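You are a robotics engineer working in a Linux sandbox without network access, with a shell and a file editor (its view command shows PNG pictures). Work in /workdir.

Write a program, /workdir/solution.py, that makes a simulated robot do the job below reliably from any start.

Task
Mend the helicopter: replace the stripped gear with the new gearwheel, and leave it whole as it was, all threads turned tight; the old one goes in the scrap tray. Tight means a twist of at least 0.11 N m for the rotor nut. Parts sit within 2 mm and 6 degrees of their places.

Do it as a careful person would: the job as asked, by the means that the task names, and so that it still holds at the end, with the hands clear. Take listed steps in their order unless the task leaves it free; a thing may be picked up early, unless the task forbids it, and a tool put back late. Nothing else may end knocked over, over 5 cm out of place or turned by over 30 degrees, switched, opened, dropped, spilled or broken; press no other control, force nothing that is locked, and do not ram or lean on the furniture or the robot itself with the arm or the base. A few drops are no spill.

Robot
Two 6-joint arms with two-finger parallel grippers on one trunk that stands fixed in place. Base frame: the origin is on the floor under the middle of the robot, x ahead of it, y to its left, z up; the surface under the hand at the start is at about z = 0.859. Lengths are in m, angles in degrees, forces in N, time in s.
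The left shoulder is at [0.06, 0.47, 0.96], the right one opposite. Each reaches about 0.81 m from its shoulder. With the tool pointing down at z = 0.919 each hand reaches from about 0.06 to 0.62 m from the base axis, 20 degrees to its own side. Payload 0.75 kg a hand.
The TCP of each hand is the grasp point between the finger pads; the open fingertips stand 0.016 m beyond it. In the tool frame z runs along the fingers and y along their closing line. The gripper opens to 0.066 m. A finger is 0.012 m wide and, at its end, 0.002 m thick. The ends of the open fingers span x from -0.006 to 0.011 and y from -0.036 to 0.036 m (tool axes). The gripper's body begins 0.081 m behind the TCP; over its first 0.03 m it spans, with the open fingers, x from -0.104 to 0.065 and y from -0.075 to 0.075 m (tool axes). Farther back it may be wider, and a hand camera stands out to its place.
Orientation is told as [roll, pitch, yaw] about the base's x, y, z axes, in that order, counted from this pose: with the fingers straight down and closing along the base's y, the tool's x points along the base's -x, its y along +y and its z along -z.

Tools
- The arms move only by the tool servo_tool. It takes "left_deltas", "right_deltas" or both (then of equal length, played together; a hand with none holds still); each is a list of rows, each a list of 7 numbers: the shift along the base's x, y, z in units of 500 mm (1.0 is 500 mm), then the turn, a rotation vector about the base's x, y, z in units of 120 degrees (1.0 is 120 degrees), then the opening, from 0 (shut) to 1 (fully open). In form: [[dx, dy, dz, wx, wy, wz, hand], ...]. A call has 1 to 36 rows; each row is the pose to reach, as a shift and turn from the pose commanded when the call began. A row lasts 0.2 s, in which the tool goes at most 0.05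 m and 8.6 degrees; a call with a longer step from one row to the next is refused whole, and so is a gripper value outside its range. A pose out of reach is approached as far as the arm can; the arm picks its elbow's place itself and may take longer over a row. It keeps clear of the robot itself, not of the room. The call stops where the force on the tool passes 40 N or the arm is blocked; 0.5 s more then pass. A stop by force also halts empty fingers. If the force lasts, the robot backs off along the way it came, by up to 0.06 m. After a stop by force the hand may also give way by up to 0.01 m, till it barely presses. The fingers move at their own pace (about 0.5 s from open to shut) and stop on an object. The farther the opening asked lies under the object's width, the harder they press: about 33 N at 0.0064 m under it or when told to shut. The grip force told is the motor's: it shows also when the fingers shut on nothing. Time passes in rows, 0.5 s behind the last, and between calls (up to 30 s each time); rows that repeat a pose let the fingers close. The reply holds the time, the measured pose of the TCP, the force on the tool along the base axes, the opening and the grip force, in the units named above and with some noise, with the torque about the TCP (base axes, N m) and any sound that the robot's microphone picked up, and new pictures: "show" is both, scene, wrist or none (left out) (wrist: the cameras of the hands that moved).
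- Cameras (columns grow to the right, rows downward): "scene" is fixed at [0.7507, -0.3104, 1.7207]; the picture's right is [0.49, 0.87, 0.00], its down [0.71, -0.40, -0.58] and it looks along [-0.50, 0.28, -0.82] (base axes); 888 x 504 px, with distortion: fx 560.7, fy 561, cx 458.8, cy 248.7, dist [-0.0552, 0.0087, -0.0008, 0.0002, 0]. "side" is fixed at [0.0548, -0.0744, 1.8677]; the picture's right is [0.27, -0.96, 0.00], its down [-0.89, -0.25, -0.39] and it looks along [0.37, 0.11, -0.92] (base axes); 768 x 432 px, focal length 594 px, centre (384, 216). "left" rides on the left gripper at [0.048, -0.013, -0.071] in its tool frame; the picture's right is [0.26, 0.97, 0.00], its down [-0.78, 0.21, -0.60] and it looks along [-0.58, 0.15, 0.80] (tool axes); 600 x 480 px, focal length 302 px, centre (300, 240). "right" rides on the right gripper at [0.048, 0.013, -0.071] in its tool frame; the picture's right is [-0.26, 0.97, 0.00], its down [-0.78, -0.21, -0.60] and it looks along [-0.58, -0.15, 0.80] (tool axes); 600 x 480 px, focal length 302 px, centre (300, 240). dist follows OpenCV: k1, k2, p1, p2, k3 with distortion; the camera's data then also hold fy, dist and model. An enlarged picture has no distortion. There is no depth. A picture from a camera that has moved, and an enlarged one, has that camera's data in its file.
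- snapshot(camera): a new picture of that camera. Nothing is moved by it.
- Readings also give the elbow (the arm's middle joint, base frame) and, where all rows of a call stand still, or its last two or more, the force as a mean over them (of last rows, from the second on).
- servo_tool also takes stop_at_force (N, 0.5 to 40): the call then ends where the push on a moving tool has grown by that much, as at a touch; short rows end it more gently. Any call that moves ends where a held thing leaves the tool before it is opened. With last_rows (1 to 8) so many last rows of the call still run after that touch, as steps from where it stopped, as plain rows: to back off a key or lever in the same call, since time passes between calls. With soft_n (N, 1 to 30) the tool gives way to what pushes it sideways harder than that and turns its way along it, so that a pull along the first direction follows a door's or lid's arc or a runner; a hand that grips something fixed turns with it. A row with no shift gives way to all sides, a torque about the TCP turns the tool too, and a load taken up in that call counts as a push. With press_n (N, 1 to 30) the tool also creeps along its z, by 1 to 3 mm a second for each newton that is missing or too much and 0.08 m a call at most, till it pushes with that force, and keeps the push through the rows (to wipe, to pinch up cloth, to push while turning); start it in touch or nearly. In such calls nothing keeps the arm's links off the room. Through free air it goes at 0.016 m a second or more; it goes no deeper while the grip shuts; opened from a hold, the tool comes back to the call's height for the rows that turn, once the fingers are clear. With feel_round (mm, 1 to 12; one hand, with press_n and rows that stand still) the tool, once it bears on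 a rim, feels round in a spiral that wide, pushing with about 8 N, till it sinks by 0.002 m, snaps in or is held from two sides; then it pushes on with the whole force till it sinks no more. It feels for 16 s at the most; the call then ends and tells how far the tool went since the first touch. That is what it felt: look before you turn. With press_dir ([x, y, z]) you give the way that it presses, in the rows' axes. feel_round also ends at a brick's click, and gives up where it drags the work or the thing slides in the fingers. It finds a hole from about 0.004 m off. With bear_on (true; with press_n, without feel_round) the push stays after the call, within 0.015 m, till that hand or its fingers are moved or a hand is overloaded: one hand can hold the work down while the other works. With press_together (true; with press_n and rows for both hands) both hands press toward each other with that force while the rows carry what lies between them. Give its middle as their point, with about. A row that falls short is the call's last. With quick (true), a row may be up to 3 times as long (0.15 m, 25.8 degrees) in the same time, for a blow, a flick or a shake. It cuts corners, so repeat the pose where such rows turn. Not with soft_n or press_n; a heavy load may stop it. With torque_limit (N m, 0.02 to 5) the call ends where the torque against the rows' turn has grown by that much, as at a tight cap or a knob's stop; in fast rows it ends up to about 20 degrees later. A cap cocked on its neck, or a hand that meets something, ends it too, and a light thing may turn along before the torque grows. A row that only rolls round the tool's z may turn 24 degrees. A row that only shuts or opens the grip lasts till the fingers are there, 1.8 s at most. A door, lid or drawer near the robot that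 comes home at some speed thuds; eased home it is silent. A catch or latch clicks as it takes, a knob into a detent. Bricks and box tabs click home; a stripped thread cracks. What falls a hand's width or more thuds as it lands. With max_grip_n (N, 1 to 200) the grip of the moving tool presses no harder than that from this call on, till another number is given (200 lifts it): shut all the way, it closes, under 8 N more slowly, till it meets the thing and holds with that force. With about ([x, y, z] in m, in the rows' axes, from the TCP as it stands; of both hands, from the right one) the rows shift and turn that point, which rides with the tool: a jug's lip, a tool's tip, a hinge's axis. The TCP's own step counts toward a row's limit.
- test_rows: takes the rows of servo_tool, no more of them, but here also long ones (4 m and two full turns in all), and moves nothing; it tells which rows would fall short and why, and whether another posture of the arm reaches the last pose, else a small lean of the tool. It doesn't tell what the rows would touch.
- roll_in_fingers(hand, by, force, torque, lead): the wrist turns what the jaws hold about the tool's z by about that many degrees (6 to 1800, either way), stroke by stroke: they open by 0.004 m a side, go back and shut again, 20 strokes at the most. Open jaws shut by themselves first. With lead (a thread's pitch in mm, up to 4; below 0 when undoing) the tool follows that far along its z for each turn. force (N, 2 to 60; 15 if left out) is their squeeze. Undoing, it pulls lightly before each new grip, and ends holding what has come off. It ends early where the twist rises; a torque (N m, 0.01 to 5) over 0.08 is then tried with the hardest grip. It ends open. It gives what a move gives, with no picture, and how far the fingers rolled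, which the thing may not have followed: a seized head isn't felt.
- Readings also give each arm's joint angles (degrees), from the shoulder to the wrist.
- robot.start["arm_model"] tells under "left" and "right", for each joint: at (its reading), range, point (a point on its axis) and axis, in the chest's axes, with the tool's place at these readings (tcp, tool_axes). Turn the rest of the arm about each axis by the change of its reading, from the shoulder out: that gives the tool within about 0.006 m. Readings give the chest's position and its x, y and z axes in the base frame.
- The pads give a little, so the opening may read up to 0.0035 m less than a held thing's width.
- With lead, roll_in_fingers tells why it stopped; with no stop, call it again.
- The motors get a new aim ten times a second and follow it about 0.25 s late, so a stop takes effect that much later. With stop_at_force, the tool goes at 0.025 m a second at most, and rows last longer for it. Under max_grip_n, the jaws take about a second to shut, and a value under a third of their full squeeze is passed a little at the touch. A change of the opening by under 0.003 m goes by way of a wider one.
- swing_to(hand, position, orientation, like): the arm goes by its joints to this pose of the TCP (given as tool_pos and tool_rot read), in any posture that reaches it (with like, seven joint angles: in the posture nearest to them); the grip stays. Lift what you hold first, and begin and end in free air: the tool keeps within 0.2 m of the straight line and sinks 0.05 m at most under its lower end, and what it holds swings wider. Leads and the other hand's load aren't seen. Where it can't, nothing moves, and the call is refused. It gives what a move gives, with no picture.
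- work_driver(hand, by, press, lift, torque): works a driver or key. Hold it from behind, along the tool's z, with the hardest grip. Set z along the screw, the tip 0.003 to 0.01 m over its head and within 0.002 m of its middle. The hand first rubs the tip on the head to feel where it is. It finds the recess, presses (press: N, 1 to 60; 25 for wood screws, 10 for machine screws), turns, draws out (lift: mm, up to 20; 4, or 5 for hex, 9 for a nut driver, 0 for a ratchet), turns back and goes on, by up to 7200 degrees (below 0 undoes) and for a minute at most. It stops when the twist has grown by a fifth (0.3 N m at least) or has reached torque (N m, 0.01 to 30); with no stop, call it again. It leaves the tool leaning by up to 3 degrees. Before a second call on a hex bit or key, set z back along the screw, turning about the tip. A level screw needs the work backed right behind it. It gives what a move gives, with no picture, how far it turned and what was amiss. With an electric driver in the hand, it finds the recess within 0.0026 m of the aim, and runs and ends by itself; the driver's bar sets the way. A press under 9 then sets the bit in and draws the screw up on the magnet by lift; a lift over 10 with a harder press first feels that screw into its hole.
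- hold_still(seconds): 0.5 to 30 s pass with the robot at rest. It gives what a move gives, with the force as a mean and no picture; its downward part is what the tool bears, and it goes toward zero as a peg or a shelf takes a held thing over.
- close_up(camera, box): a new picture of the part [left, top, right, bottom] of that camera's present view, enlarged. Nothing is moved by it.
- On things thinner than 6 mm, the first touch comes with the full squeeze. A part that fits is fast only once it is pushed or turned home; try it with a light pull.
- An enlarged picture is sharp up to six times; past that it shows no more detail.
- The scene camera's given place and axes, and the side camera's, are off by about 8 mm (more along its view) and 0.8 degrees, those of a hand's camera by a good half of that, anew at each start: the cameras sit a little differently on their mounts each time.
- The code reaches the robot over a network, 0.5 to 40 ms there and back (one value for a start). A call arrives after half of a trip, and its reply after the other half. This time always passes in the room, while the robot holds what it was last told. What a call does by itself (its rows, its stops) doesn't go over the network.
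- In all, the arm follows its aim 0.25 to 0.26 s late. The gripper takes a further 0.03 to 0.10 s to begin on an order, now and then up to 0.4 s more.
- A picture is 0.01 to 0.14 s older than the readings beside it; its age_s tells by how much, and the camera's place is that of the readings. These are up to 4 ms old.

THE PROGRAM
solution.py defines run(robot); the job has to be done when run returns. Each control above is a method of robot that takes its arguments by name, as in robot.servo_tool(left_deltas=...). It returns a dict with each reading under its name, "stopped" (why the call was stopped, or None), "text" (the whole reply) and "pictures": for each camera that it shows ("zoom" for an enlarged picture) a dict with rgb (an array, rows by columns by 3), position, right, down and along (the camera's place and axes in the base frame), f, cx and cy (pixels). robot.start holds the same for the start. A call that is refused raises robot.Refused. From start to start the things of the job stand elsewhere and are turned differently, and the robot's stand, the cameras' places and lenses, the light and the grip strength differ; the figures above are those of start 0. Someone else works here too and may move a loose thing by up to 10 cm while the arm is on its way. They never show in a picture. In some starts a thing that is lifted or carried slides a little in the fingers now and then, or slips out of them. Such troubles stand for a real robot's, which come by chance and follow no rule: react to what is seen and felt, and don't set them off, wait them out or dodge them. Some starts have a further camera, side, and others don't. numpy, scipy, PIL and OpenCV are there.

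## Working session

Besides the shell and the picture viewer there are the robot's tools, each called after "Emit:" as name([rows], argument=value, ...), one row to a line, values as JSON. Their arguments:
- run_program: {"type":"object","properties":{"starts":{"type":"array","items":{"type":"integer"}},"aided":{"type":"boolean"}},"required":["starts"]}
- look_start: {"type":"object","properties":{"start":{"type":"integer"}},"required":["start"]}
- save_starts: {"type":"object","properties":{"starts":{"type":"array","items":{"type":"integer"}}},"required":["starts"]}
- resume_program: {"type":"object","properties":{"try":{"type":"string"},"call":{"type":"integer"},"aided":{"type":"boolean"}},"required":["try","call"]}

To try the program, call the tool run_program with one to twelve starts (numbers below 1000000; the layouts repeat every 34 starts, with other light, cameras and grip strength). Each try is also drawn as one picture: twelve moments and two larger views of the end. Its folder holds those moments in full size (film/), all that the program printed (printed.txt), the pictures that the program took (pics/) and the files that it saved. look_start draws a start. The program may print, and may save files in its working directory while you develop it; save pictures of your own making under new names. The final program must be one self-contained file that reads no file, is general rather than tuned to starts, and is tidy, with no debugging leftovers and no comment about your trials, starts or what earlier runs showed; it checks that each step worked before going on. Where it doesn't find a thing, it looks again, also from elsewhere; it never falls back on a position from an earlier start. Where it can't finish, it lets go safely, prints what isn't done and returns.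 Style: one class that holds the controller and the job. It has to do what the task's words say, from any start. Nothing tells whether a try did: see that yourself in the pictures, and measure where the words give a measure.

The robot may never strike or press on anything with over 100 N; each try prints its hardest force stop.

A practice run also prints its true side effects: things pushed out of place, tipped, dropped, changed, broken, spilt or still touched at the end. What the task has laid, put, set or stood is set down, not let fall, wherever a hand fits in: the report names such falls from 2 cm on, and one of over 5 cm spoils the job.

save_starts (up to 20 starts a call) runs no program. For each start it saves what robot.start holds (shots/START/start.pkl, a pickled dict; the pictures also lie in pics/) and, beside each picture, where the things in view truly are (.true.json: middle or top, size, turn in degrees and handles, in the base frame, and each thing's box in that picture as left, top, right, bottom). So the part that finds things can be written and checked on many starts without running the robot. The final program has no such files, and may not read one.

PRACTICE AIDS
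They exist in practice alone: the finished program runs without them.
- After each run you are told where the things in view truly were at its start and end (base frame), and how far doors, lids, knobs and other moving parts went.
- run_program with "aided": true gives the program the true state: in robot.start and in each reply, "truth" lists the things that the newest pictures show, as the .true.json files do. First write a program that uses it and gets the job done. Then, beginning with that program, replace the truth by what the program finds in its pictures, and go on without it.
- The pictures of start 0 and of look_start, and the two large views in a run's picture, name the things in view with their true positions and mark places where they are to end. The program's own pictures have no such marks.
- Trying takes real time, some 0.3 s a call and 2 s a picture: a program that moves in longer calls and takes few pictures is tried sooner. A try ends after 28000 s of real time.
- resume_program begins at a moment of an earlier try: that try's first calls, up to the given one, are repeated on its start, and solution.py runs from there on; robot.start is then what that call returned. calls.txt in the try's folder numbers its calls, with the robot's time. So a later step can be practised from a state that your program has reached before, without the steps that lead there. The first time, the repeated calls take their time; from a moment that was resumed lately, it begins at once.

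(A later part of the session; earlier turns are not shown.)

```bash
cd /workdir; cat src/d_pictures.py src/e_class.py
```

```text
# ---------------------------------------------------------------- pictures

def camera_pose(picture):
    axes = np.array([picture["right"], picture["down"], picture["along"]]).T
    return frame(np.array(picture["position"]) * 1e3, Rotation.from_matrix(axes).as_matrix())


def make_view(picture, camera):
    rgb, f = picture["rgb"], picture["f"]
    centre = np.array([picture["cx"], picture["cy"]]) - 0.5
    if picture.get("dist") is not None:
        lens = np.array([[f, 0, centre[0]], [0, picture.get("fy", f), centre[1]], [0, 0, 1]])
        ideal = np.array([[f, 0, centre[0]], [0, f, centre[1]], [0, 0, 1]])
        rgb = cv2.undistort(rgb, lens, np.array(picture["dist"], float), None, ideal)
    r, g, b = cv2.split(np.log(cv2.GaussianBlur(rgb.astype(np.float32), (0, 0), 0.9) + 40))
    tones = np.dstack([(r + g + b) / 3, r - g, 0.7 * ((r + g) / 2 - b)])
    bright = tones[..., 0] >= np.percentile(tones[..., 0], 70)
    tones -= np.median(tones[bright], axis=0)
    return SimpleNamespace(camera=camera, rgb=rgb, tones=tones, f=f, centre=centre,
                           size=np.array(rgb.shape[1::-1]))


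def project(view, points):
    return view.centre + view.f * points[..., :2] / np.maximum(points[..., 2:], 1e-3)


def sample(image, pixels, border=cv2.BORDER_REPLICATE):
    pixels = pixels.astype(np.float32)
    return cv2.remap(image, pixels[..., 0], pixels[..., 1], cv2.INTER_LINEAR, borderMode=border)


def steps_along(view, pixels, normals, reach):
    """The strongest colour steps along each normal: their offsets in pixels, and weights."""
    offsets = np.arange(-reach - 2.0, reach + 2.5)
    rays = pixels[:, None] + offsets[None, :, None] * normals[:, None]
    aside = normals[:, None, ::-1] * [1, -1]
    profile = sum(sample(view.tones, rays + k * aside) for k in (-1.5, 0, 1.5)) / 3
    slope = norm(profile[:, 2:] - profile[:, :-2], axis=2) / 2
    a, b, c = slope[:, :-2], slope[:, 1:-1], slope[:, 2:]
    peaks = np.where((b > a) & (b >= c), b, 0)
    places = offsets[2:-2] + np.clip((a - c) / np.minimum(2 * (a - 2 * b + c), -1e-9), -0.5, 0.5)
    best = np.argsort(-peaks, axis=1)[:, :4]
    peaks = np.take_along_axis(peaks, best, 1)
    weights = np.clip((peaks - 0.008) / 0.03, 0, 1) * (0.5 + 0.5 * np.clip(peaks / 0.15, 0, 1))
    return np.take_along_axis(places, best, 1), weights


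def tint(tones, colour):
    """How much, from 0 to 1, the tones are of a colour; the bright bench counts as white."""
    red, yellow = tones[..., 1], tones[..., 2]
    amounts = {"red": red / 0.35, "blue": -yellow / 0.18, "yellow": (yellow - np.abs(red) / 2) / 0.12,
               "plain": 1.5 - np.hypot(red, yellow) / 0.12}
    return np.clip(amounts[colour], 0, 1)


def direction(normals):
    return np.round(np.arctan2(normals[:, 1], normals[:, 0]) / (np.pi / 8)).astype(int) % 8


def edge_maps(tones, width):
    """For eight directions, how much like an edge the picture is about each pixel."""
    gx, gy = cv2.Sobel(tones, -1, 1, 0) / 8, cv2.Sobel(tones, -1, 0, 1) / 8
    xx, xy, yy = (gx * gx).sum(2), (gx * gy).sum(2), (gy * gy).sum(2)
    strength = np.clip((np.sqrt(xx + yy) - 0.008) / 0.04, 0, 1)
    maps = []
    for angle in np.arange(8) * np.pi / 8:
        c, s = float(np.cos(angle)), float(np.sin(angle))
        edge = ((c * c * xx + 2 * c * s * xy + s * s * yy) / (xx + yy + 1e-9)) ** 3 * strength
        edge = cv2.GaussianBlur(cv2.dilate(edge, np.ones((2 * width + 1,) * 2)), (0, 0), max(width, 0.7))
        maps.append(edge - 0.7 * cv2.blur(edge, (41, 41)))
    return np.array(maps)


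# ---------------------------------------------------------------- controller and job

SIDES = ("left", "right")
OTHER = dict(zip(SIDES, SIDES[::-1]))
BENCH = 868.0  # nominal height of the work board
DEPTHS = (18, 36)  # how far under it a part is sought that may have fallen over its front edge
CRUISE = 168.0  # fingers and loads travel this high over it
LIGHT_GRIP, GRIP, FIRM_GRIP = 6.0, 25.0, 200.0  # N: to carry, to draw off or fit, to turn the nut
STROKE = 300.0  # degrees that the wrist turns the nut in one grip
THREAD_TURNS = 6.0  # from the nut's seat to where it comes off
TIGHT = 0.11  # N m
ASIDES = [(0, 0)] * 2 + [polar(radius, angle)[:2] for radius in (0.9, 1.6) for angle in (0, 180, 90, 270)]
MAP_LOW, MAP_SIZE, MAP_GRAIN = np.array([180.0, -500.0]), np.array([180, 520]), 3.0


class Mechanic:
    """Keeps one estimate of arms, cameras and things, moves by it, and does the repair."""

    def __init__(self, robot):
        self.robot = robot
        self.random = np.random.default_rng(0)
        self.arms = {side: make_arm(robot.start, side) for side in SIDES}
        self.nodes = {}
        self.doubt = np.zeros((0, 0))
        self.take_readings(robot.start)
        for side, arm in self.arms.items():
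            arm.mount = inv(forward(arm, arm.joints)[0]) @ camera_pose(robot.start["pictures"][side])
            self.distrust(side)
        self.refresh_hands()
        self.place("scene camera", None, camera_pose(robot.start["pictures"]["scene"]), spread(8, 0.8))
        self.bench = BENCH
        self.bare = np.zeros(MAP_SIZE[::-1], bool)
        self.working, self.calibrated = "left", set()
        self.mishaps = 0
        self.home = None
        self.nut_turns = 0.0
        self.twists = []

    # ------------------------------------------------------------ the estimate

    def place(self, name, parent, pose, sigma):
        """Put a thing at a pose in its parent's frame, forgetting what was known of it."""
        if name in self.nodes:
            slot = self.nodes[name].slot
        else:
            slot = slice(len(self.doubt), len(self.doubt) + 6)
            self.doubt = np.pad(self.doubt, (0, 6))
        self.nodes[name] = SimpleNamespace(parent=parent, pose=pose, slot=slot)
        self.doubt[slot, :] = self.doubt[:, slot] = 0
        self.loosen(name, sigma)

    def loosen(self, name, sigma):
        slot = self.nodes[name].slot
        self.doubt[slot, slot] += np.diag(sigma ** 2)

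    def distrust(self, side):
        """Forget what is known of the errors in an arm's readings and its camera's mount."""
        self.arms[side].offset[:] = 0
        self.place(f"{side} arm", None, None, np.radians([1.0, 0.6, 0.6, 2.5, 2.5, 2.5]))
        self.place(f"{side} camera", side, self.arms[side].mount, spread(4, 0.5))

    def stand(self, name, pose, mm, degrees, height=0.0):
        """Believe a thing to stand upright on the bench, under a pose."""
        place = (*pose[:2, 3], self.bench + height)
        self.place(name, None, upright(place, heading(pose)), spread((mm, mm, 1), (0.1, 0.1, degrees)))

    def suppose(self, name, pose):
        """Believe a thing to stand somewhere near a pose; a part may be on the board or beside it."""
        self.stand(name, pose, 12, 4, min(pose[2, 3] - self.bench, 0))
        if name in PARTS:
            self.loosen(name, spread((0, 0, 8), 0))

    def lost(self, name):
        slot = self.nodes[name].slot
        return self.doubt[slot, slot][0, 0] > 10 ** 2

    def spin(self, name, degrees):
        node, change = self.nodes[name], adjoint(upright(degrees=-degrees))
        node.pose = node.pose @ upright(degrees=degrees)
        self.doubt[node.slot] = change @ self.doubt[node.slot]
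        self.doubt[:, node.slot] = self.doubt[:, node.slot] @ change.T

    def thread(self, name, height, degrees=0.0):
        """Believe a part to be on the mast."""
        self.place(name, "helicopter", upright((0, 0, height), degrees), spread(0.2, (0.2, 0.2, 1)))

    def on_mast(self, name):
        return inv(self.pose("helicopter")) @ self.pose(name)

    def load(self, side):
        return (self.group(side)[1:] or [None])[0]

    def chain(self, name):
        """A thing's pose in the base frame, and the twist that each unknown gives it."""
        if name is None:
            return np.eye(4), np.zeros((6, len(self.doubt)))
        node = self.nodes[name]
        pose, slopes = self.chain(node.parent)
        if node.pose is None:
            arm = self.arms[name.split()[0]]
            pose, slopes[:, node.slot] = forward(arm, arm.joints + arm.offset)
        else:
            pose = pose @ node.pose
            slopes[:, node.slot] = adjoint(pose)
        return pose, slopes

    def pose(self, name):
        return self.chain(name)[0]

    def group(self, name):
        """A thing and the parts that sit on it."""
        return [name] + [n for n in THINGS if n in self.nodes and self.nodes[n].parent == name]

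    def correct(self, step):
        for name, node in self.nodes.items():
            if node.pose is None:
                self.arms[name.split()[0]].offset += step[node.slot]
            else:
                node.pose = node.pose @ twist(step[node.slot])

    def remember(self):
        return ({name: SimpleNamespace(**vars(node)) for name, node in self.nodes.items()},
                [arm.offset.copy() for arm in self.arms.values()], self.doubt.copy())

    def recall(self, memory):
        nodes, offsets, doubt = memory
        self.nodes = {name: SimpleNamespace(**vars(node)) for name, node in nodes.items()}
        self.doubt = doubt.copy()
        for arm, offset in zip(self.arms.values(), offsets):
            arm.offset = offset.copy()

    # ------------------------------------------------------------ seeing

    def photograph(self, camera):
        reply = self.robot.snapshot(camera=camera)
        return make_view(reply["pictures"][camera], f"{camera} camera")

    def enlarge(self, view, point, times):
        half = view.size / times / 2
        middle = np.clip(project(view, carry(inv(self.pose(view.camera)), point)), half, view.size - half)
        corners = np.r_[middle - half, middle + half].tolist()
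        reply = self.robot.close_up(camera=view.camera.split()[0], box=corners)
        return make_view(reply["pictures"]["zoom"], view.camera)

    def edges_in_sight(self, view, name, alone=False):
        """Where the edges of a thing should show, and how they move with the unknowns."""
        shape, (pose, slopes) = SHAPES[name], self.chain(name)
        camera, camera_slopes = self.chain(view.camera)
        eye, to_camera = camera[:3, 3], inv(camera)
        local = outline(shape, carry(inv(pose), eye))
        points = carry(pose, local)
        seen = carry(to_camera, points)
        pixels = project(view, seen)
        along = project(view, carry(to_camera @ pose, local + 0.1 * shape.along)) - pixels
        good = (seen[:, 2] > 10) & (norm(along, axis=1) * seen[:, 2] / view.f > 0.03)
        if not alone:
            good &= (pixels > 3).all(1) & (pixels < view.size - 4).all(1)
        for other in [name] if alone else [n for n in self.nodes if n in SHAPES]:
            into = inv(self.pose(other))
            skin = -1.0 if "finger" in other and other != name else 0.35
            good[good] = ~hidden(SHAPES[other], carry(into, points[good]), carry(into, eye), skin)
        points, seen, normals = points[good], seen[good], unit(along[good])[:, ::-1] * [-1, 1]
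        pull = np.c_[normals, -(normals * seen[:, :2]).sum(1) / seen[:, 2]] * (view.f / seen[:, 2:])
        pull = pull @ camera[:3, :3].T
        return SimpleNamespace(local=local[good], pixels=pixels[good], normals=normals,
                               slopes=np.c_[pull, np.cross(points, pull)] @ (slopes - camera_slopes))

    def fit(self, views, names, widths=(4, 2.5, 1.5, 1.0), head_start=None):
        """Refine the estimate so that the things' edges fall on edges in the views."""
        total = np.zeros(len(self.doubt)) if head_start is None else head_start.copy()
        self.correct(total)
        identity, firmness = np.eye(len(total)), np.zeros_like(self.doubt)
        for width in widths:
            found = [(view, self.edges_in_sight(view, name)) for view in views for name in names]
            found = [(e.slopes, *steps_along(view, e.pixels, e.normals, int(3 * width + 2)))
                     for view, e in found if len(e.pixels)]
            if not found:
                return
            slopes, offsets, weights = (np.vstack(column) for column in zip(*found))
            sigma = np.clip(1.5 * np.sqrt((slopes @ self.doubt * slopes).sum(1)), 1.0, width)
            step = np.zeros_like(total)
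            for _ in range(4):
                left = offsets - (slopes @ step)[:, None]
                share = weights * np.exp(-0.5 * (left / sigma[:, None]) ** 2)
                mass = share.sum(1)
                miss = (share * left).sum(1) / (mass + 1e-9) + slopes @ (step + total)
                trust = mass / (mass + 0.15) / (1.8 * sigma) ** 2
                firmness = slopes.T @ (slopes * trust[:, None])
                step = solve(identity + self.doubt @ firmness, self.doubt @ (slopes.T @ (trust * miss))) - total
            self.correct(step)
            total += step
        self.doubt = solve(identity + self.doubt @ firmness, self.doubt)
        self.doubt = (self.doubt + self.doubt.T) / 2

    def match(self, view, names):
        """How well the things' edges show where they are believed to be."""
        if not hasattr(view, "sharp"):
            view.sharp = edge_maps(view.tones, 0)
        scores = []
        for name in names:
            edges = self.edges_in_sight(view, name)
            u, v = np.round(edges.pixels).astype(int).T
            scores += list(view.sharp[direction(edges.normals), v, u])
        return np.sum(scores) / max(len(scores), 25)

    def coloured(self, view, name):
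        """Whether a small loose part shows its colour where it is believed to be; others pass by shape."""
        about = THINGS[name]
        if name not in PARTS or name == "rotor head" or self.nodes[name].parent:
            return True
        pixels = project(view, carry(inv(self.pose(view.camera)) @ self.pose(name), about.paint))
        return tint(sample(view.tones, pixels[None]), about.colour).mean() > 0.2

    def sight_links(self, view):
        """Only three small links show how the swashplate is turned: try every heading."""
        scores = []
        for _ in range(60):
            scores.append(self.match(view, ["swashplate"]))
            self.spin("swashplate", 2)
        best = 2 * np.argmax(scores) * (max(scores) > scores[0] + 0.025)
        self.spin("swashplate", wrap(best, 120) - 120)

    def guesses(self, view, names, count=3):
        """Likely corrections of the estimate, found by trying many against the view's edges."""
        if not hasattr(view, "soft"):
            view.soft = edge_maps(view.tones, 2)
        (pose, slopes), (camera, camera_slopes) = self.chain(names[0]), self.chain(view.camera)
        edges = [self.edges_in_sight(view, name, alone=len(names) == 1) for name in names]
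        points = np.vstack([carry(inv(pose) @ self.pose(n), e.local) for n, e in zip(names, edges)])
        layers = direction(np.vstack([e.normals for e in edges]))
        if len(points) < 10:
            return []
        some = self.random.permutation(len(points))[:160]
        points, layers = points[some].astype(np.float32), layers[some]
        slopes = inv(adjoint(pose)) @ (slopes - camera_slopes)
        covariance = slopes @ self.doubt @ slopes.T + np.diag(spread(0.05, 0.02) ** 2)
        root, seen = np.linalg.cholesky(covariance), inv(camera) @ pose
        maps = np.pad(view.soft, ((0, 0), (1, 1), (1, 1)))

        def score(draws):
            steps = draws @ root.T
            axes = (seen[:3, :3] @ Rotation.from_rotvec(steps[:, 3:]).as_matrix()).astype(np.float32)
            spots = points @ axes.transpose(0, 2, 1) + carry(seen, steps[:, :3])[:, None].astype(np.float32)
            pixels = np.clip(project(view, spots) + 1.5, 0, view.size + 1).astype(np.int32)
            return maps[layers, pixels[..., 1], pixels[..., 0]].mean(1) - 0.002 * (draws ** 2).sum(1)

        draws = self.random.normal(size=(12000, 6)) * 1.3
        scores = np.concatenate([score(some) for some in np.split(draws, 6)])
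        best = np.argsort(-scores)[:40]
        draws, scores = draws[best], scores[best]
        for stride in (0.4, 0.25, 0.15, 0.1, 0.06, 0.03):
            trials = draws[:, None] + stride * self.random.normal(size=(len(draws), 40, 6))
            trials[:, 0] = draws
            scores = score(trials.reshape(-1, 6)).reshape(len(draws), -1)
            draws, scores = trials[np.arange(len(draws)), scores.argmax(1)], scores.max(1)
        chosen = []
        for step in draws[np.argsort(-scores)] @ root.T:
            pixels = project(view, carry(seen @ twist(step), points))
            if len(chosen) < count and all(np.median(norm(pixels - p, axis=1)) > 4 for _, p in chosen):
                chosen.append((step, pixels))
        return [self.doubt @ slopes.T @ solve(covariance, step) for step, _ in chosen]

    def lock(self, view, names):
        """Search widely for things that stand together, keep the best fit and rate it."""
        memory = self.remember()
        results = [(0.0, memory)]
        for guess in self.guesses(view, names):
            self.fit([view], names, head_start=guess)
            results.append((self.match(view, names), self.remember()))
            self.recall(memory)
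        score, memory = max(results, key=lambda result: result[0])
        self.recall(memory)
        return score

    def sight_fingers(self, side):
        """Find how the hand camera is mounted from the dark outline of the fingers."""
        view = self.photograph(side)
        light = cv2.GaussianBlur(view.tones[..., 0], (0, 0), 1.5)
        camera = self.nodes[view.camera]
        fingers, points, normals = [f"{side} finger 1", f"{side} finger -1"], [], []
        for name in fingers:
            edges = self.edges_in_sight(view, name, alone=True)
            seen = inv(camera.pose) @ self.nodes[name].pose
            inside = project(view, carry(seen, [3, 6 * int(name.split()[-1]), -4]))
            outward = np.sign(((edges.pixels - inside) * edges.normals).sum(1))
            points.append(carry(seen, edges.local))
            normals.append(edges.normals * outward[:, None])
        grid = np.stack(np.meshgrid(*[np.arange(-12, 12.1)] * 3), -1).reshape(-1, 3)
        pixels, normals = project(view, np.vstack(points) - grid[:, None]), np.vstack(normals)
        contrast = sample(light, pixels + 4 * normals) - sample(light, pixels - 4 * normals)
        guess = np.zeros(len(self.doubt))
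        guess[camera.slot][:3] = grid[np.clip(contrast, -0.6, 0.6).mean(1).argmax()]
        self.fit([view], fingers, head_start=guess)
        return self.match(view, fingers)
```

```bash
cd /workdir; cat src/f_finding.py src/g_moving.py
```

```text
    # ------------------------------------------------------------ finding

    def overhead(self, view, low, size, grain, height):
        """The view's tones on a level grid above the bench, and where it covers the grid."""
        xs, ys = np.meshgrid(*(low[k] + grain * np.arange(size[k]) for k in (0, 1)))
        seen = carry(inv(self.pose(view.camera)), np.dstack([xs, ys, 0 * xs + self.bench + height]))
        pixels = np.clip(project(view, seen), -10, 2000)
        return sample(view.tones, pixels), ((pixels > 2) & (pixels < view.size - 3)).all(2)

    def template(self, name):
        """Edges of a thing and its parts as seen from above, and the points that show colours."""
        eye, marks = np.array([0, 0, 1e4]), []
        poses = {n: inv(self.pose(name)) @ self.pose(n) for n in self.group(name)}
        for part, pose in poses.items():
            shape, about = SHAPES[part], THINGS[part]
            points = carry(pose, outline(shape, eye))
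            normals = np.cross(shape.along @ pose[:3, :3].T, [0, 0, 1])
            good = norm(normals, axis=1) > 0.7
            for other, place in poses.items():
                good &= ~hidden(SHAPES[other], carry(inv(place), points), eye, 0.35)
            marks += [(point, normal, None) for point, normal in zip(points[good], normals[good])]
        marks = [marks[k] for k in self.random.permutation(len(marks))[:140]]
        for part, pose in poses.items():
            marks += [(point, np.zeros(3), THINGS[part].colour) for point in carry(pose, THINGS[part].paint)]
        return marks

    def scan(self, view, name, middle, reach, count=3):
        """Likely poses of a thing that stands within reach (x, y) of the middle, the best first."""
        found = self.scan_level(view, name, middle, reach, 0, count)
        if name in PARTS and self.bare.any():
            edge = MAP_LOW[0] + MAP_GRAIN * self.bare.any(0).argmax()
            found += [(score, pose) for depth in DEPTHS
                      for score, pose in self.scan_level(view, name, middle, reach, -depth, count)
                      if pose[0, 3] < edge + 30]
        return sorted(found, key=lambda hit: -hit[0])[:count + 1]

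    def scan_level(self, view, name, middle, reach, height, count):
        marks = self.template(name)
        radius = max(norm(point[:2]) for point, _, _ in marks)
        grain = 3.0 if radius > 100 else 1.5
        pad, size = int(radius / grain) + 2, (2 * np.broadcast_to(reach, 2) / grain).astype(int)
        low = np.asarray(middle[:2]) - reach
        headings = np.arange(0, THINGS[name].period, np.degrees(2.5 * grain / radius))
        scores = np.zeros((len(headings), size[1], size[0]), np.float32)
        paints = sum(colour is not None for _, _, colour in marks)
        for level in {round(point[2] / 5) for point, _, _ in marks}:
            points, normals, colours = zip(*(mark for mark in marks if round(mark[0][2] / 5) == level))
            tones, covered = self.overhead(
                view, low - pad * grain, size + 2 * pad, grain, height + np.mean(points, 0)[2])
            edges = edge_maps(tones, 1) * covered / (len(marks) - paints)
            tints = {colour: tint(tones, colour) * covered * (0.3 / paints) for colour in colours if colour}
            for score, degrees in zip(scores, headings):
                pose = upright(degrees=degrees)
                spots = np.round(carry(pose, points)[:, :2] / grain).astype(int) + pad
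                for (u, v), layer, colour in zip(spots, direction(carry(pose, normals)), colours):
                    score += (tints[colour] if colour else edges[layer])[v:v + size[1], u:u + size[0]]
        best, found = scores.max(0), []
        for _ in range(count):
            v, u = np.unravel_index(best.argmax(), best.shape)
            place = (*(low + grain * np.array([u, v])), self.bench + height)
            found.append((best[v, u], upright(place, headings[scores[:, v, u].argmax()])))
            cv2.circle(best, (int(u), int(v)), int(25 / grain), -1, -1)
        return found

    def trials(self, view, name, reach):
        """Fit a thing to a view in ever bolder ways; yields how well it shows after each."""
        names, memory, parent = self.group(name), self.remember(), self.nodes[name].parent
        slack = {None: spread((1, 1, 0.03), (0.01, 0.01, 1)),
                 "helicopter": spread((0, 0, 0.5), (0, 0, 1.5))}.get(parent, spread(0.35, 0.7))
        self.loosen(name, slack)
        self.fit([view], names)
        yield self.match(view, names)
        self.recall(memory)
        self.loosen(name, 6 * slack)
        yield self.lock(view, names)
        self.recall(memory)
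        if parent == "helicopter" or "rotor head" in names:
            spinning = name if parent else "rotor head"
            self.loosen(spinning, spread(0, (0, 0, 30)))
            self.lock(view, [spinning])
            self.loosen(name, slack)
            self.fit([view], names)
            yield self.match(view, names)
            self.recall(memory)
        hits = self.scan(view, name, self.pose(name)[:, 3], reach) if reach else []
        poses = [pose for _, pose in hits if self.vacant(name, pose)]
        askew = [self.pose(name)] + poses[:2] if name in PARTS and not parent else []
        for pose, lean in [(pose, 0) for pose in poses] + [(pose, 8) for pose in askew]:
            self.suppose(name, pose)
            self.loosen(name, spread((0, 0, lean), (lean, lean, 0)))
            yield self.lock(view, names) - 0.005 * lean
            self.recall(memory)

    def vacant(self, name, pose):
        """Whether no other known thing stands where this one seems to be."""
        return all(norm(self.pose(other)[:2, 3] - pose[:2, 3]) > 25 for other in THINGS
                   if other in self.nodes and self.nodes[other].parent is None
                   and other != name and "scrap tray" not in (name, other))

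    def confirm(self, view, name, reach=0, least=0.33):
        """Refine a thing's pose from a view; where it doesn't show, nothing changes."""
        kept = memory = self.remember()
        bar = min(least, 0.27)  # right where the thing is expected, less proof will do
        for score in self.trials(view, name, reach):
            if score > bar and self.coloured(view, name):
                bar, kept = score + 0.04, self.remember()
                if score > 0.47:
                    break
            bar = max(bar, least)
        self.recall(kept)
        if kept is not memory and name == "swashplate":
            self.sight_links(view)
        return kept is not memory

    def viewpoint(self, side, name, swerve):
        """A tool pose, swerve degrees round the shoulder, from which the camera faces a thing."""
        arm, target = self.arms[side], self.pose(name)[:3, 3]
        radius = min(norm((target - arm.shoulder)[:2]) - 45, 480)
        x, y, _ = arm.shoulder + polar(radius, azimuth(arm, target) + swerve)
        return pointing_down((x, y, self.bench + 215), np.degrees(np.arctan2(target[1] - y, target[0] - x)))

    def sweep(self, side):
        """Views of the whole bench that a hand can reach."""
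        arm = self.arms[side]
        for aside in (-440, -410, -280, -140, 0, 140, 280, 410, 440):
            place = (min(330, arm.shoulder[0] + np.sqrt(480 ** 2 - aside ** 2)), arm.shoulder[1] + aside)
            if -350 < place[1] < 800:
                self.travel(side, pointing_down((*place, self.bench + 235), aside / (20 if abs(aside) < 440 else 7)))
                yield self.photograph(side)

    def overview(self, view, name):
        return [pose for _, pose in self.scan(view, name, (380, 200), np.array([280, 720]))]

    def leads(self, name):
        """Places where a lost thing may be: from the scene camera, then from sweeps of the bench."""
        self.rest(self.working)
        yield from self.overview(self.photograph("scene"), name)
        for side in SIDES if name in PARTS else [self.working]:
            if name in PARTS:
                self.employ(side)
            hits = [hit for view in self.sweep(side)
                    for hit in self.scan(view, name, self.pose(side)[:2, 3] + (120, 0), 180, 1)]
            yield from (pose for score, pose in sorted(hits, key=lambda hit: -hit[0])[:4] if score > 0.5)

    def shows(self, name, swerve, reach=0):
        self.travel(self.working, self.viewpoint(self.working, name, swerve))
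        return self.confirm(self.photograph(self.working), name, reach)

    def visit(self, name, swerves):
        """Whether a thing shows near where it is believed to be; a part must show from two sides."""
        distances = {side: norm((self.pose(name)[:3, 3] - arm.shoulder)[:2]) for side, arm in self.arms.items()}
        if min(distances.values()) < 200:
            return False
        if name in PARTS:
            self.employ(min(SIDES, key=lambda side: distances[side] - 150 * (side == self.working)))
        return any(self.shows(name, swerve, reach=140)
                   and (name not in PARTS or self.shows(name, 0 if swerve else 12)) for swerve in swerves)

    def find(self, name):
        """Look for a thing on the bench where it is believed to be, then everywhere."""
        self.open_empty_hands()
        if self.visit(name, (0, 10, -10)):
            return
        for pose in self.leads(name):
            if self.vacant(name, pose):
                self.suppose(name, pose)
                if self.visit(name, (0,)):
                    return
        raise RuntimeError(f"the {name} is nowhere to be seen")

    def look(self, side, name=None, closely=False):
        """Refine the poses of a thing and of what the hand holds; a thing that has gone is sought."""
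        view, load = self.photograph(side), self.load(side)
        base = name and (self.nodes[name].parent or name)
        if load:
            self.confirm(view, load, least=0.2)
        if base and not self.confirm(view, base):
            self.find(base)
            raise InterruptedError(f"the {base} was not where it had been")
        if base != name and not self.confirm(view, name, least=0.2):
            self.suppose(name, self.pose(name))
            self.find(name)
            raise InterruptedError(f"the {name} was not on the mast")
        if closely:
            self.look_closely(view, load or name, (self.group(base) if base else []) + self.group(side)[1:])

    def look_closely(self, view, middle, names):
        self.fit([self.enlarge(view, carry(self.pose(middle), (0, 0, 8)), 2.2)], names)

    def chart(self, view):
        """Note where a view shows bare bench."""
        tones, covered = self.overhead(view, MAP_LOW, MAP_SIZE, MAP_GRAIN, 0)
        slope = norm(np.dstack([cv2.Sobel(tones, -1, 1, 0), cv2.Sobel(tones, -1, 0, 1)]), axis=2) / 8
        plain = covered & (slope < 0.045) & (tones[..., 0] > -0.9) & (tint(tones, "plain") > 0.2)
        plain = cv2.morphologyEx(plain.astype(np.uint8), cv2.MORPH_OPEN, np.ones((3, 3)))
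        count, patches = cv2.connectedComponents(plain, connectivity=4)
        if count > 1:
            known = np.flatnonzero(np.bincount(patches[self.bare], minlength=count)[1:] > 150)
            self.bare |= np.isin(patches - 1, [*known, np.bincount(patches.ravel())[1:].argmax()])

    # ------------------------------------------------------------ moving

    def take_readings(self, reply):
        self.reply = reply
        for side, arm in self.arms.items():
            axes = Rotation.from_euler("xyz", reply[f"{side}_tool_rot"], degrees=True).as_matrix()
            pose = frame(np.array(reply[f"{side}_tool_pos"]) * 1e3, axes @ DOWN)
            arm.joints = backward(arm, pose, np.radians(reply[f"{side}_joint angles"])[JOINTS])
            arm.width = reply[f"{side}_width"] * 1e3

    def refresh_hands(self):
        for side, arm in self.arms.items():
            self.place(side, f"{side} arm", np.eye(4), spread(0.3, 0.12))
            for s in (1, -1):
                self.place(f"{side} finger {s}", side, frame((0, s * arm.width / 2, 0)), spread((0, 0.3, 0), 0))

    def command(self, tool, **arguments):
        self.take_readings(getattr(self.robot, tool)(**arguments))
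        self.refresh_hands()
        return self.reply

    def play(self, side, aims, degrees_a_row=8, **options):
        """Send the arm through commanded poses."""
        arm, limit = self.arms[side], np.array([45.0, np.radians(degrees_a_row)])
        rows, last = [], arm.aim
        for aim in aims:
            step = gap(aim, last)
            count = int(np.ceil(max(1, *(norm(step.reshape(2, 3), axis=1) / limit))))
            rows += [moved(last, step * (k + 1) / count) for k in range(count)]
            last = aim
        while rows:
            deltas = []
            while rows and len(deltas) < 36:
                delta = gap(rows[0], arm.aim) / np.repeat([500, np.radians(120)], 3)
                if norm(delta.reshape(2, 3), axis=1).max() > 0.95:
                    break
                deltas.append([*delta.tolist(), arm.opening])
                last = rows.pop(0)
            stopped = self.command("servo_tool", **{f"{side}_deltas": deltas}, **options)["stopped"]
            arm.aim = last
            if not stopped and norm(gap(last, aim_for(arm, arm.joints))[:3]) > 30:
                stopped = "it fell short"
            if stopped:
                self.command("hold_still", seconds=1.0)
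                arm.way[:], arm.astray = 0, True
                arm.aim = aim_for(arm, arm.joints)
            name = self.load(side)
            if name and arm.width < THINGS[name].across - 5:
                self.release(name)
                raise InterruptedError(f"the {name} slipped out of the fingers")
            if stopped:
                raise InterruptedError(f"the {side} arm stopped: {stopped}")

    def round_mast(self, name):
        x, y, z = self.on_mast(name)[:3, 3]
        return np.hypot(x, y) < 4 and z < MAST_TOP + 10

    def release(self, name):
        """Believe a part that has left the hand to have sunk straight down."""
        if self.round_mast(name):
            self.thread(name, THREAD_TOP if name == "nut" else THINGS[name].seat, heading(self.on_mast(name)))
        else:
            self.suppose(name, self.pose(name))

    def glide(self, side, *goals, pace=25.0, free=True):
        """Move the tool straight through poses, at pace mm a row, leading each joint by its friction."""
        arm, aims = self.arms[side], []
        joints = arm.joints + arm.offset
        start = forward(arm, joints)[0]
        self.loosen(f"{side} arm", np.full(6, np.radians(0.006) * np.sqrt(norm(gap(goals[-1], start)[:3]))))
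        for goal in goals:
            step = gap(goal, start)
            count = int(np.ceil(max(1, norm(step[:3]) / pace, norm(step[3:]) * 200 / pace)))
            for k in range(count):
                pose = moved(start, step * (k + 1) / count)
                if headroom(arm, pose) < -30:
                    raise RuntimeError(f"the {side} arm does not reach so far")
                ahead = backward(arm, raised(pose, min(0, headroom(arm, pose))), joints)
                moving = np.abs(ahead - joints) > np.radians(0.06) / count
                arm.way = np.where(moving, np.sign(ahead - joints), arm.way)
                joints = ahead
                aims.append(aim_for(arm, joints - arm.offset))
            start = goal
        self.play(side, aims + aims[-1:] * 3)
        if free:
            miss = np.clip(arm.joints + arm.offset - joints, -0.01, 0.01)
            arm.trim = np.clip(arm.trim + 0.35 * miss, -0.012, 0.012)

    def cruising(self, side, pose):
        """The pose raised so that fingers and load clear everything, as far as the arm reaches."""
        load, points = self.load(side), FINGERTIP[None]
        if load:
            points = np.vstack([points, carry(self.nodes[load].pose, THINGS[load].bulk)])
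        rise = max(0.0, self.bench + CRUISE - carry(pose, points)[:, 2].min())
        return raised(pose, min(rise, headroom(self.arms[side], pose)))

    def travel(self, side, goal):
        """Rise, and go over everything to above a pose; the wrist never rolls through its limit."""
        arm = self.arms[side]
        if arm.astray:
            self.glide(side, self.cruising(side, self.pose(side)), pace=8, free=False)
            self.swing(side, forward(arm, arm.joints)[0], np.degrees(np.insert(arm.joints, 2, 0)))
        start = self.pose(side)
        spin = (wrist_roll(arm, goal) + azimuth(arm, goal[:3, 3])
                - wrist_roll(arm, start) - azimuth(arm, start[:3, 3]))
        step = gap(goal, moved(start, spread(0, (0, 0, spin))))
        lean = (turn([0, 0, np.radians(-spin)]) @ step[3:])
        count = int(np.ceil(max(1, norm(step[:2]) / 24, abs(spin) / 7, np.degrees(norm(lean)) / 5)))
        self.glide(side, *(
            self.cruising(side, moved(moved(start, np.r_[step[:3], lean] * share), spread(0, (0, 0, spin * share))))
            for share in (0, 0, *np.linspace(0, 1, count + 1))))

    def swing(self, side, aim, posture):
        """Command a pose outright, so that the steps that follow count from a known one."""
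        arm = self.arms[side]
        angles = Rotation.from_matrix(aim[:3, :3] @ DOWN).as_euler("xyz", degrees=True)
        arm.astray = False
        self.command("swing_to", hand=side, position=(aim[:3, 3] / 1e3).tolist(), orientation=angles.tolist(),
                     like=[float(angle) for angle in posture])
        arm.aim, arm.trim = aim, np.zeros(6)

    def rest(self, side):
        """Go high and to the side, out of the way of the other arm and the scene camera."""
        arm, outward = self.arms[side], 25 if side == "left" else -25
        goal = pointing_down((*(arm.shoulder + polar(260, outward))[:2], BENCH + 280), outward)
        if arm.aim is None:
            self.swing(side, goal, (-25, -15, 0, 90, 0, 105, 0))
        else:
            self.travel(side, goal)

    def roll(self, side, degrees):
        """Turn the wrist alone, counterclockwise as seen from above."""
        arm = self.arms[side]
        count = 1 + int(abs(degrees) / 20.5)
        aims = [arm.aim @ upright(degrees=-degrees * (k + 1) / count) for k in range(count)]
        arm.way[5] = np.sign(degrees * forward(arm, arm.joints)[1][5, 5])
        self.play(side, aims + aims[-1:] * 2, degrees_a_row=23)

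    def bear(self, side, newtons):
        """Lean down on what the hand holds or touches; with 0, neither push nor pull."""
        arm = self.arms[side]
        pose, screws = forward(arm, arm.joints + arm.offset)
        levers = -(adjoint(frame(-pose[:3, 3])) @ screws)[2] / 1e3
        arm.way = np.where(np.abs(levers) > 0.08, np.sign(levers * newtons), 0)
        step = gap(aim_for(arm, arm.joints + newtons * levers / STIFFNESS), arm.aim)
        self.play(side, [moved(arm.aim, step * share) for share in (0.4, 0.7, 1.0)])

    def set_jaws(self, side, width, **options):
        arm = self.arms[side]
        arm.opening = float(np.clip(width / 66, 0, 1))
        self.play(side, [arm.aim] * 4, **options)

    def open_empty_hands(self):
        for side, arm in self.arms.items():
            if arm.opening == 0 and not self.load(side):
                self.set_jaws(side, arm.width + 16)

    def settle(self, side, goal, within=1.0, level=1.8):
        """Bring the fingertips to rest at the goal, coming slowly from above."""
        for lenience in (1, 1, 1, 1.2, 1.5, 2, 2.5, 3):
            miss = carry(self.pose(side), FINGERTIP) - carry(goal, FINGERTIP)
            aside, above = norm(miss[:2]), miss[2]
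            if aside < within * lenience and abs(above) < level + lenience - 1:
                return
            if abs(above) < level:
                self.glide(side, raised(goal, above), pace=0.5)
                continue
            if above < 4:
                self.glide(side, raised(goal, 6), pace=4)
            self.glide(side, goal, pace=1.0)
        raise InterruptedError(f"the {side} hand does not get to its place")
```

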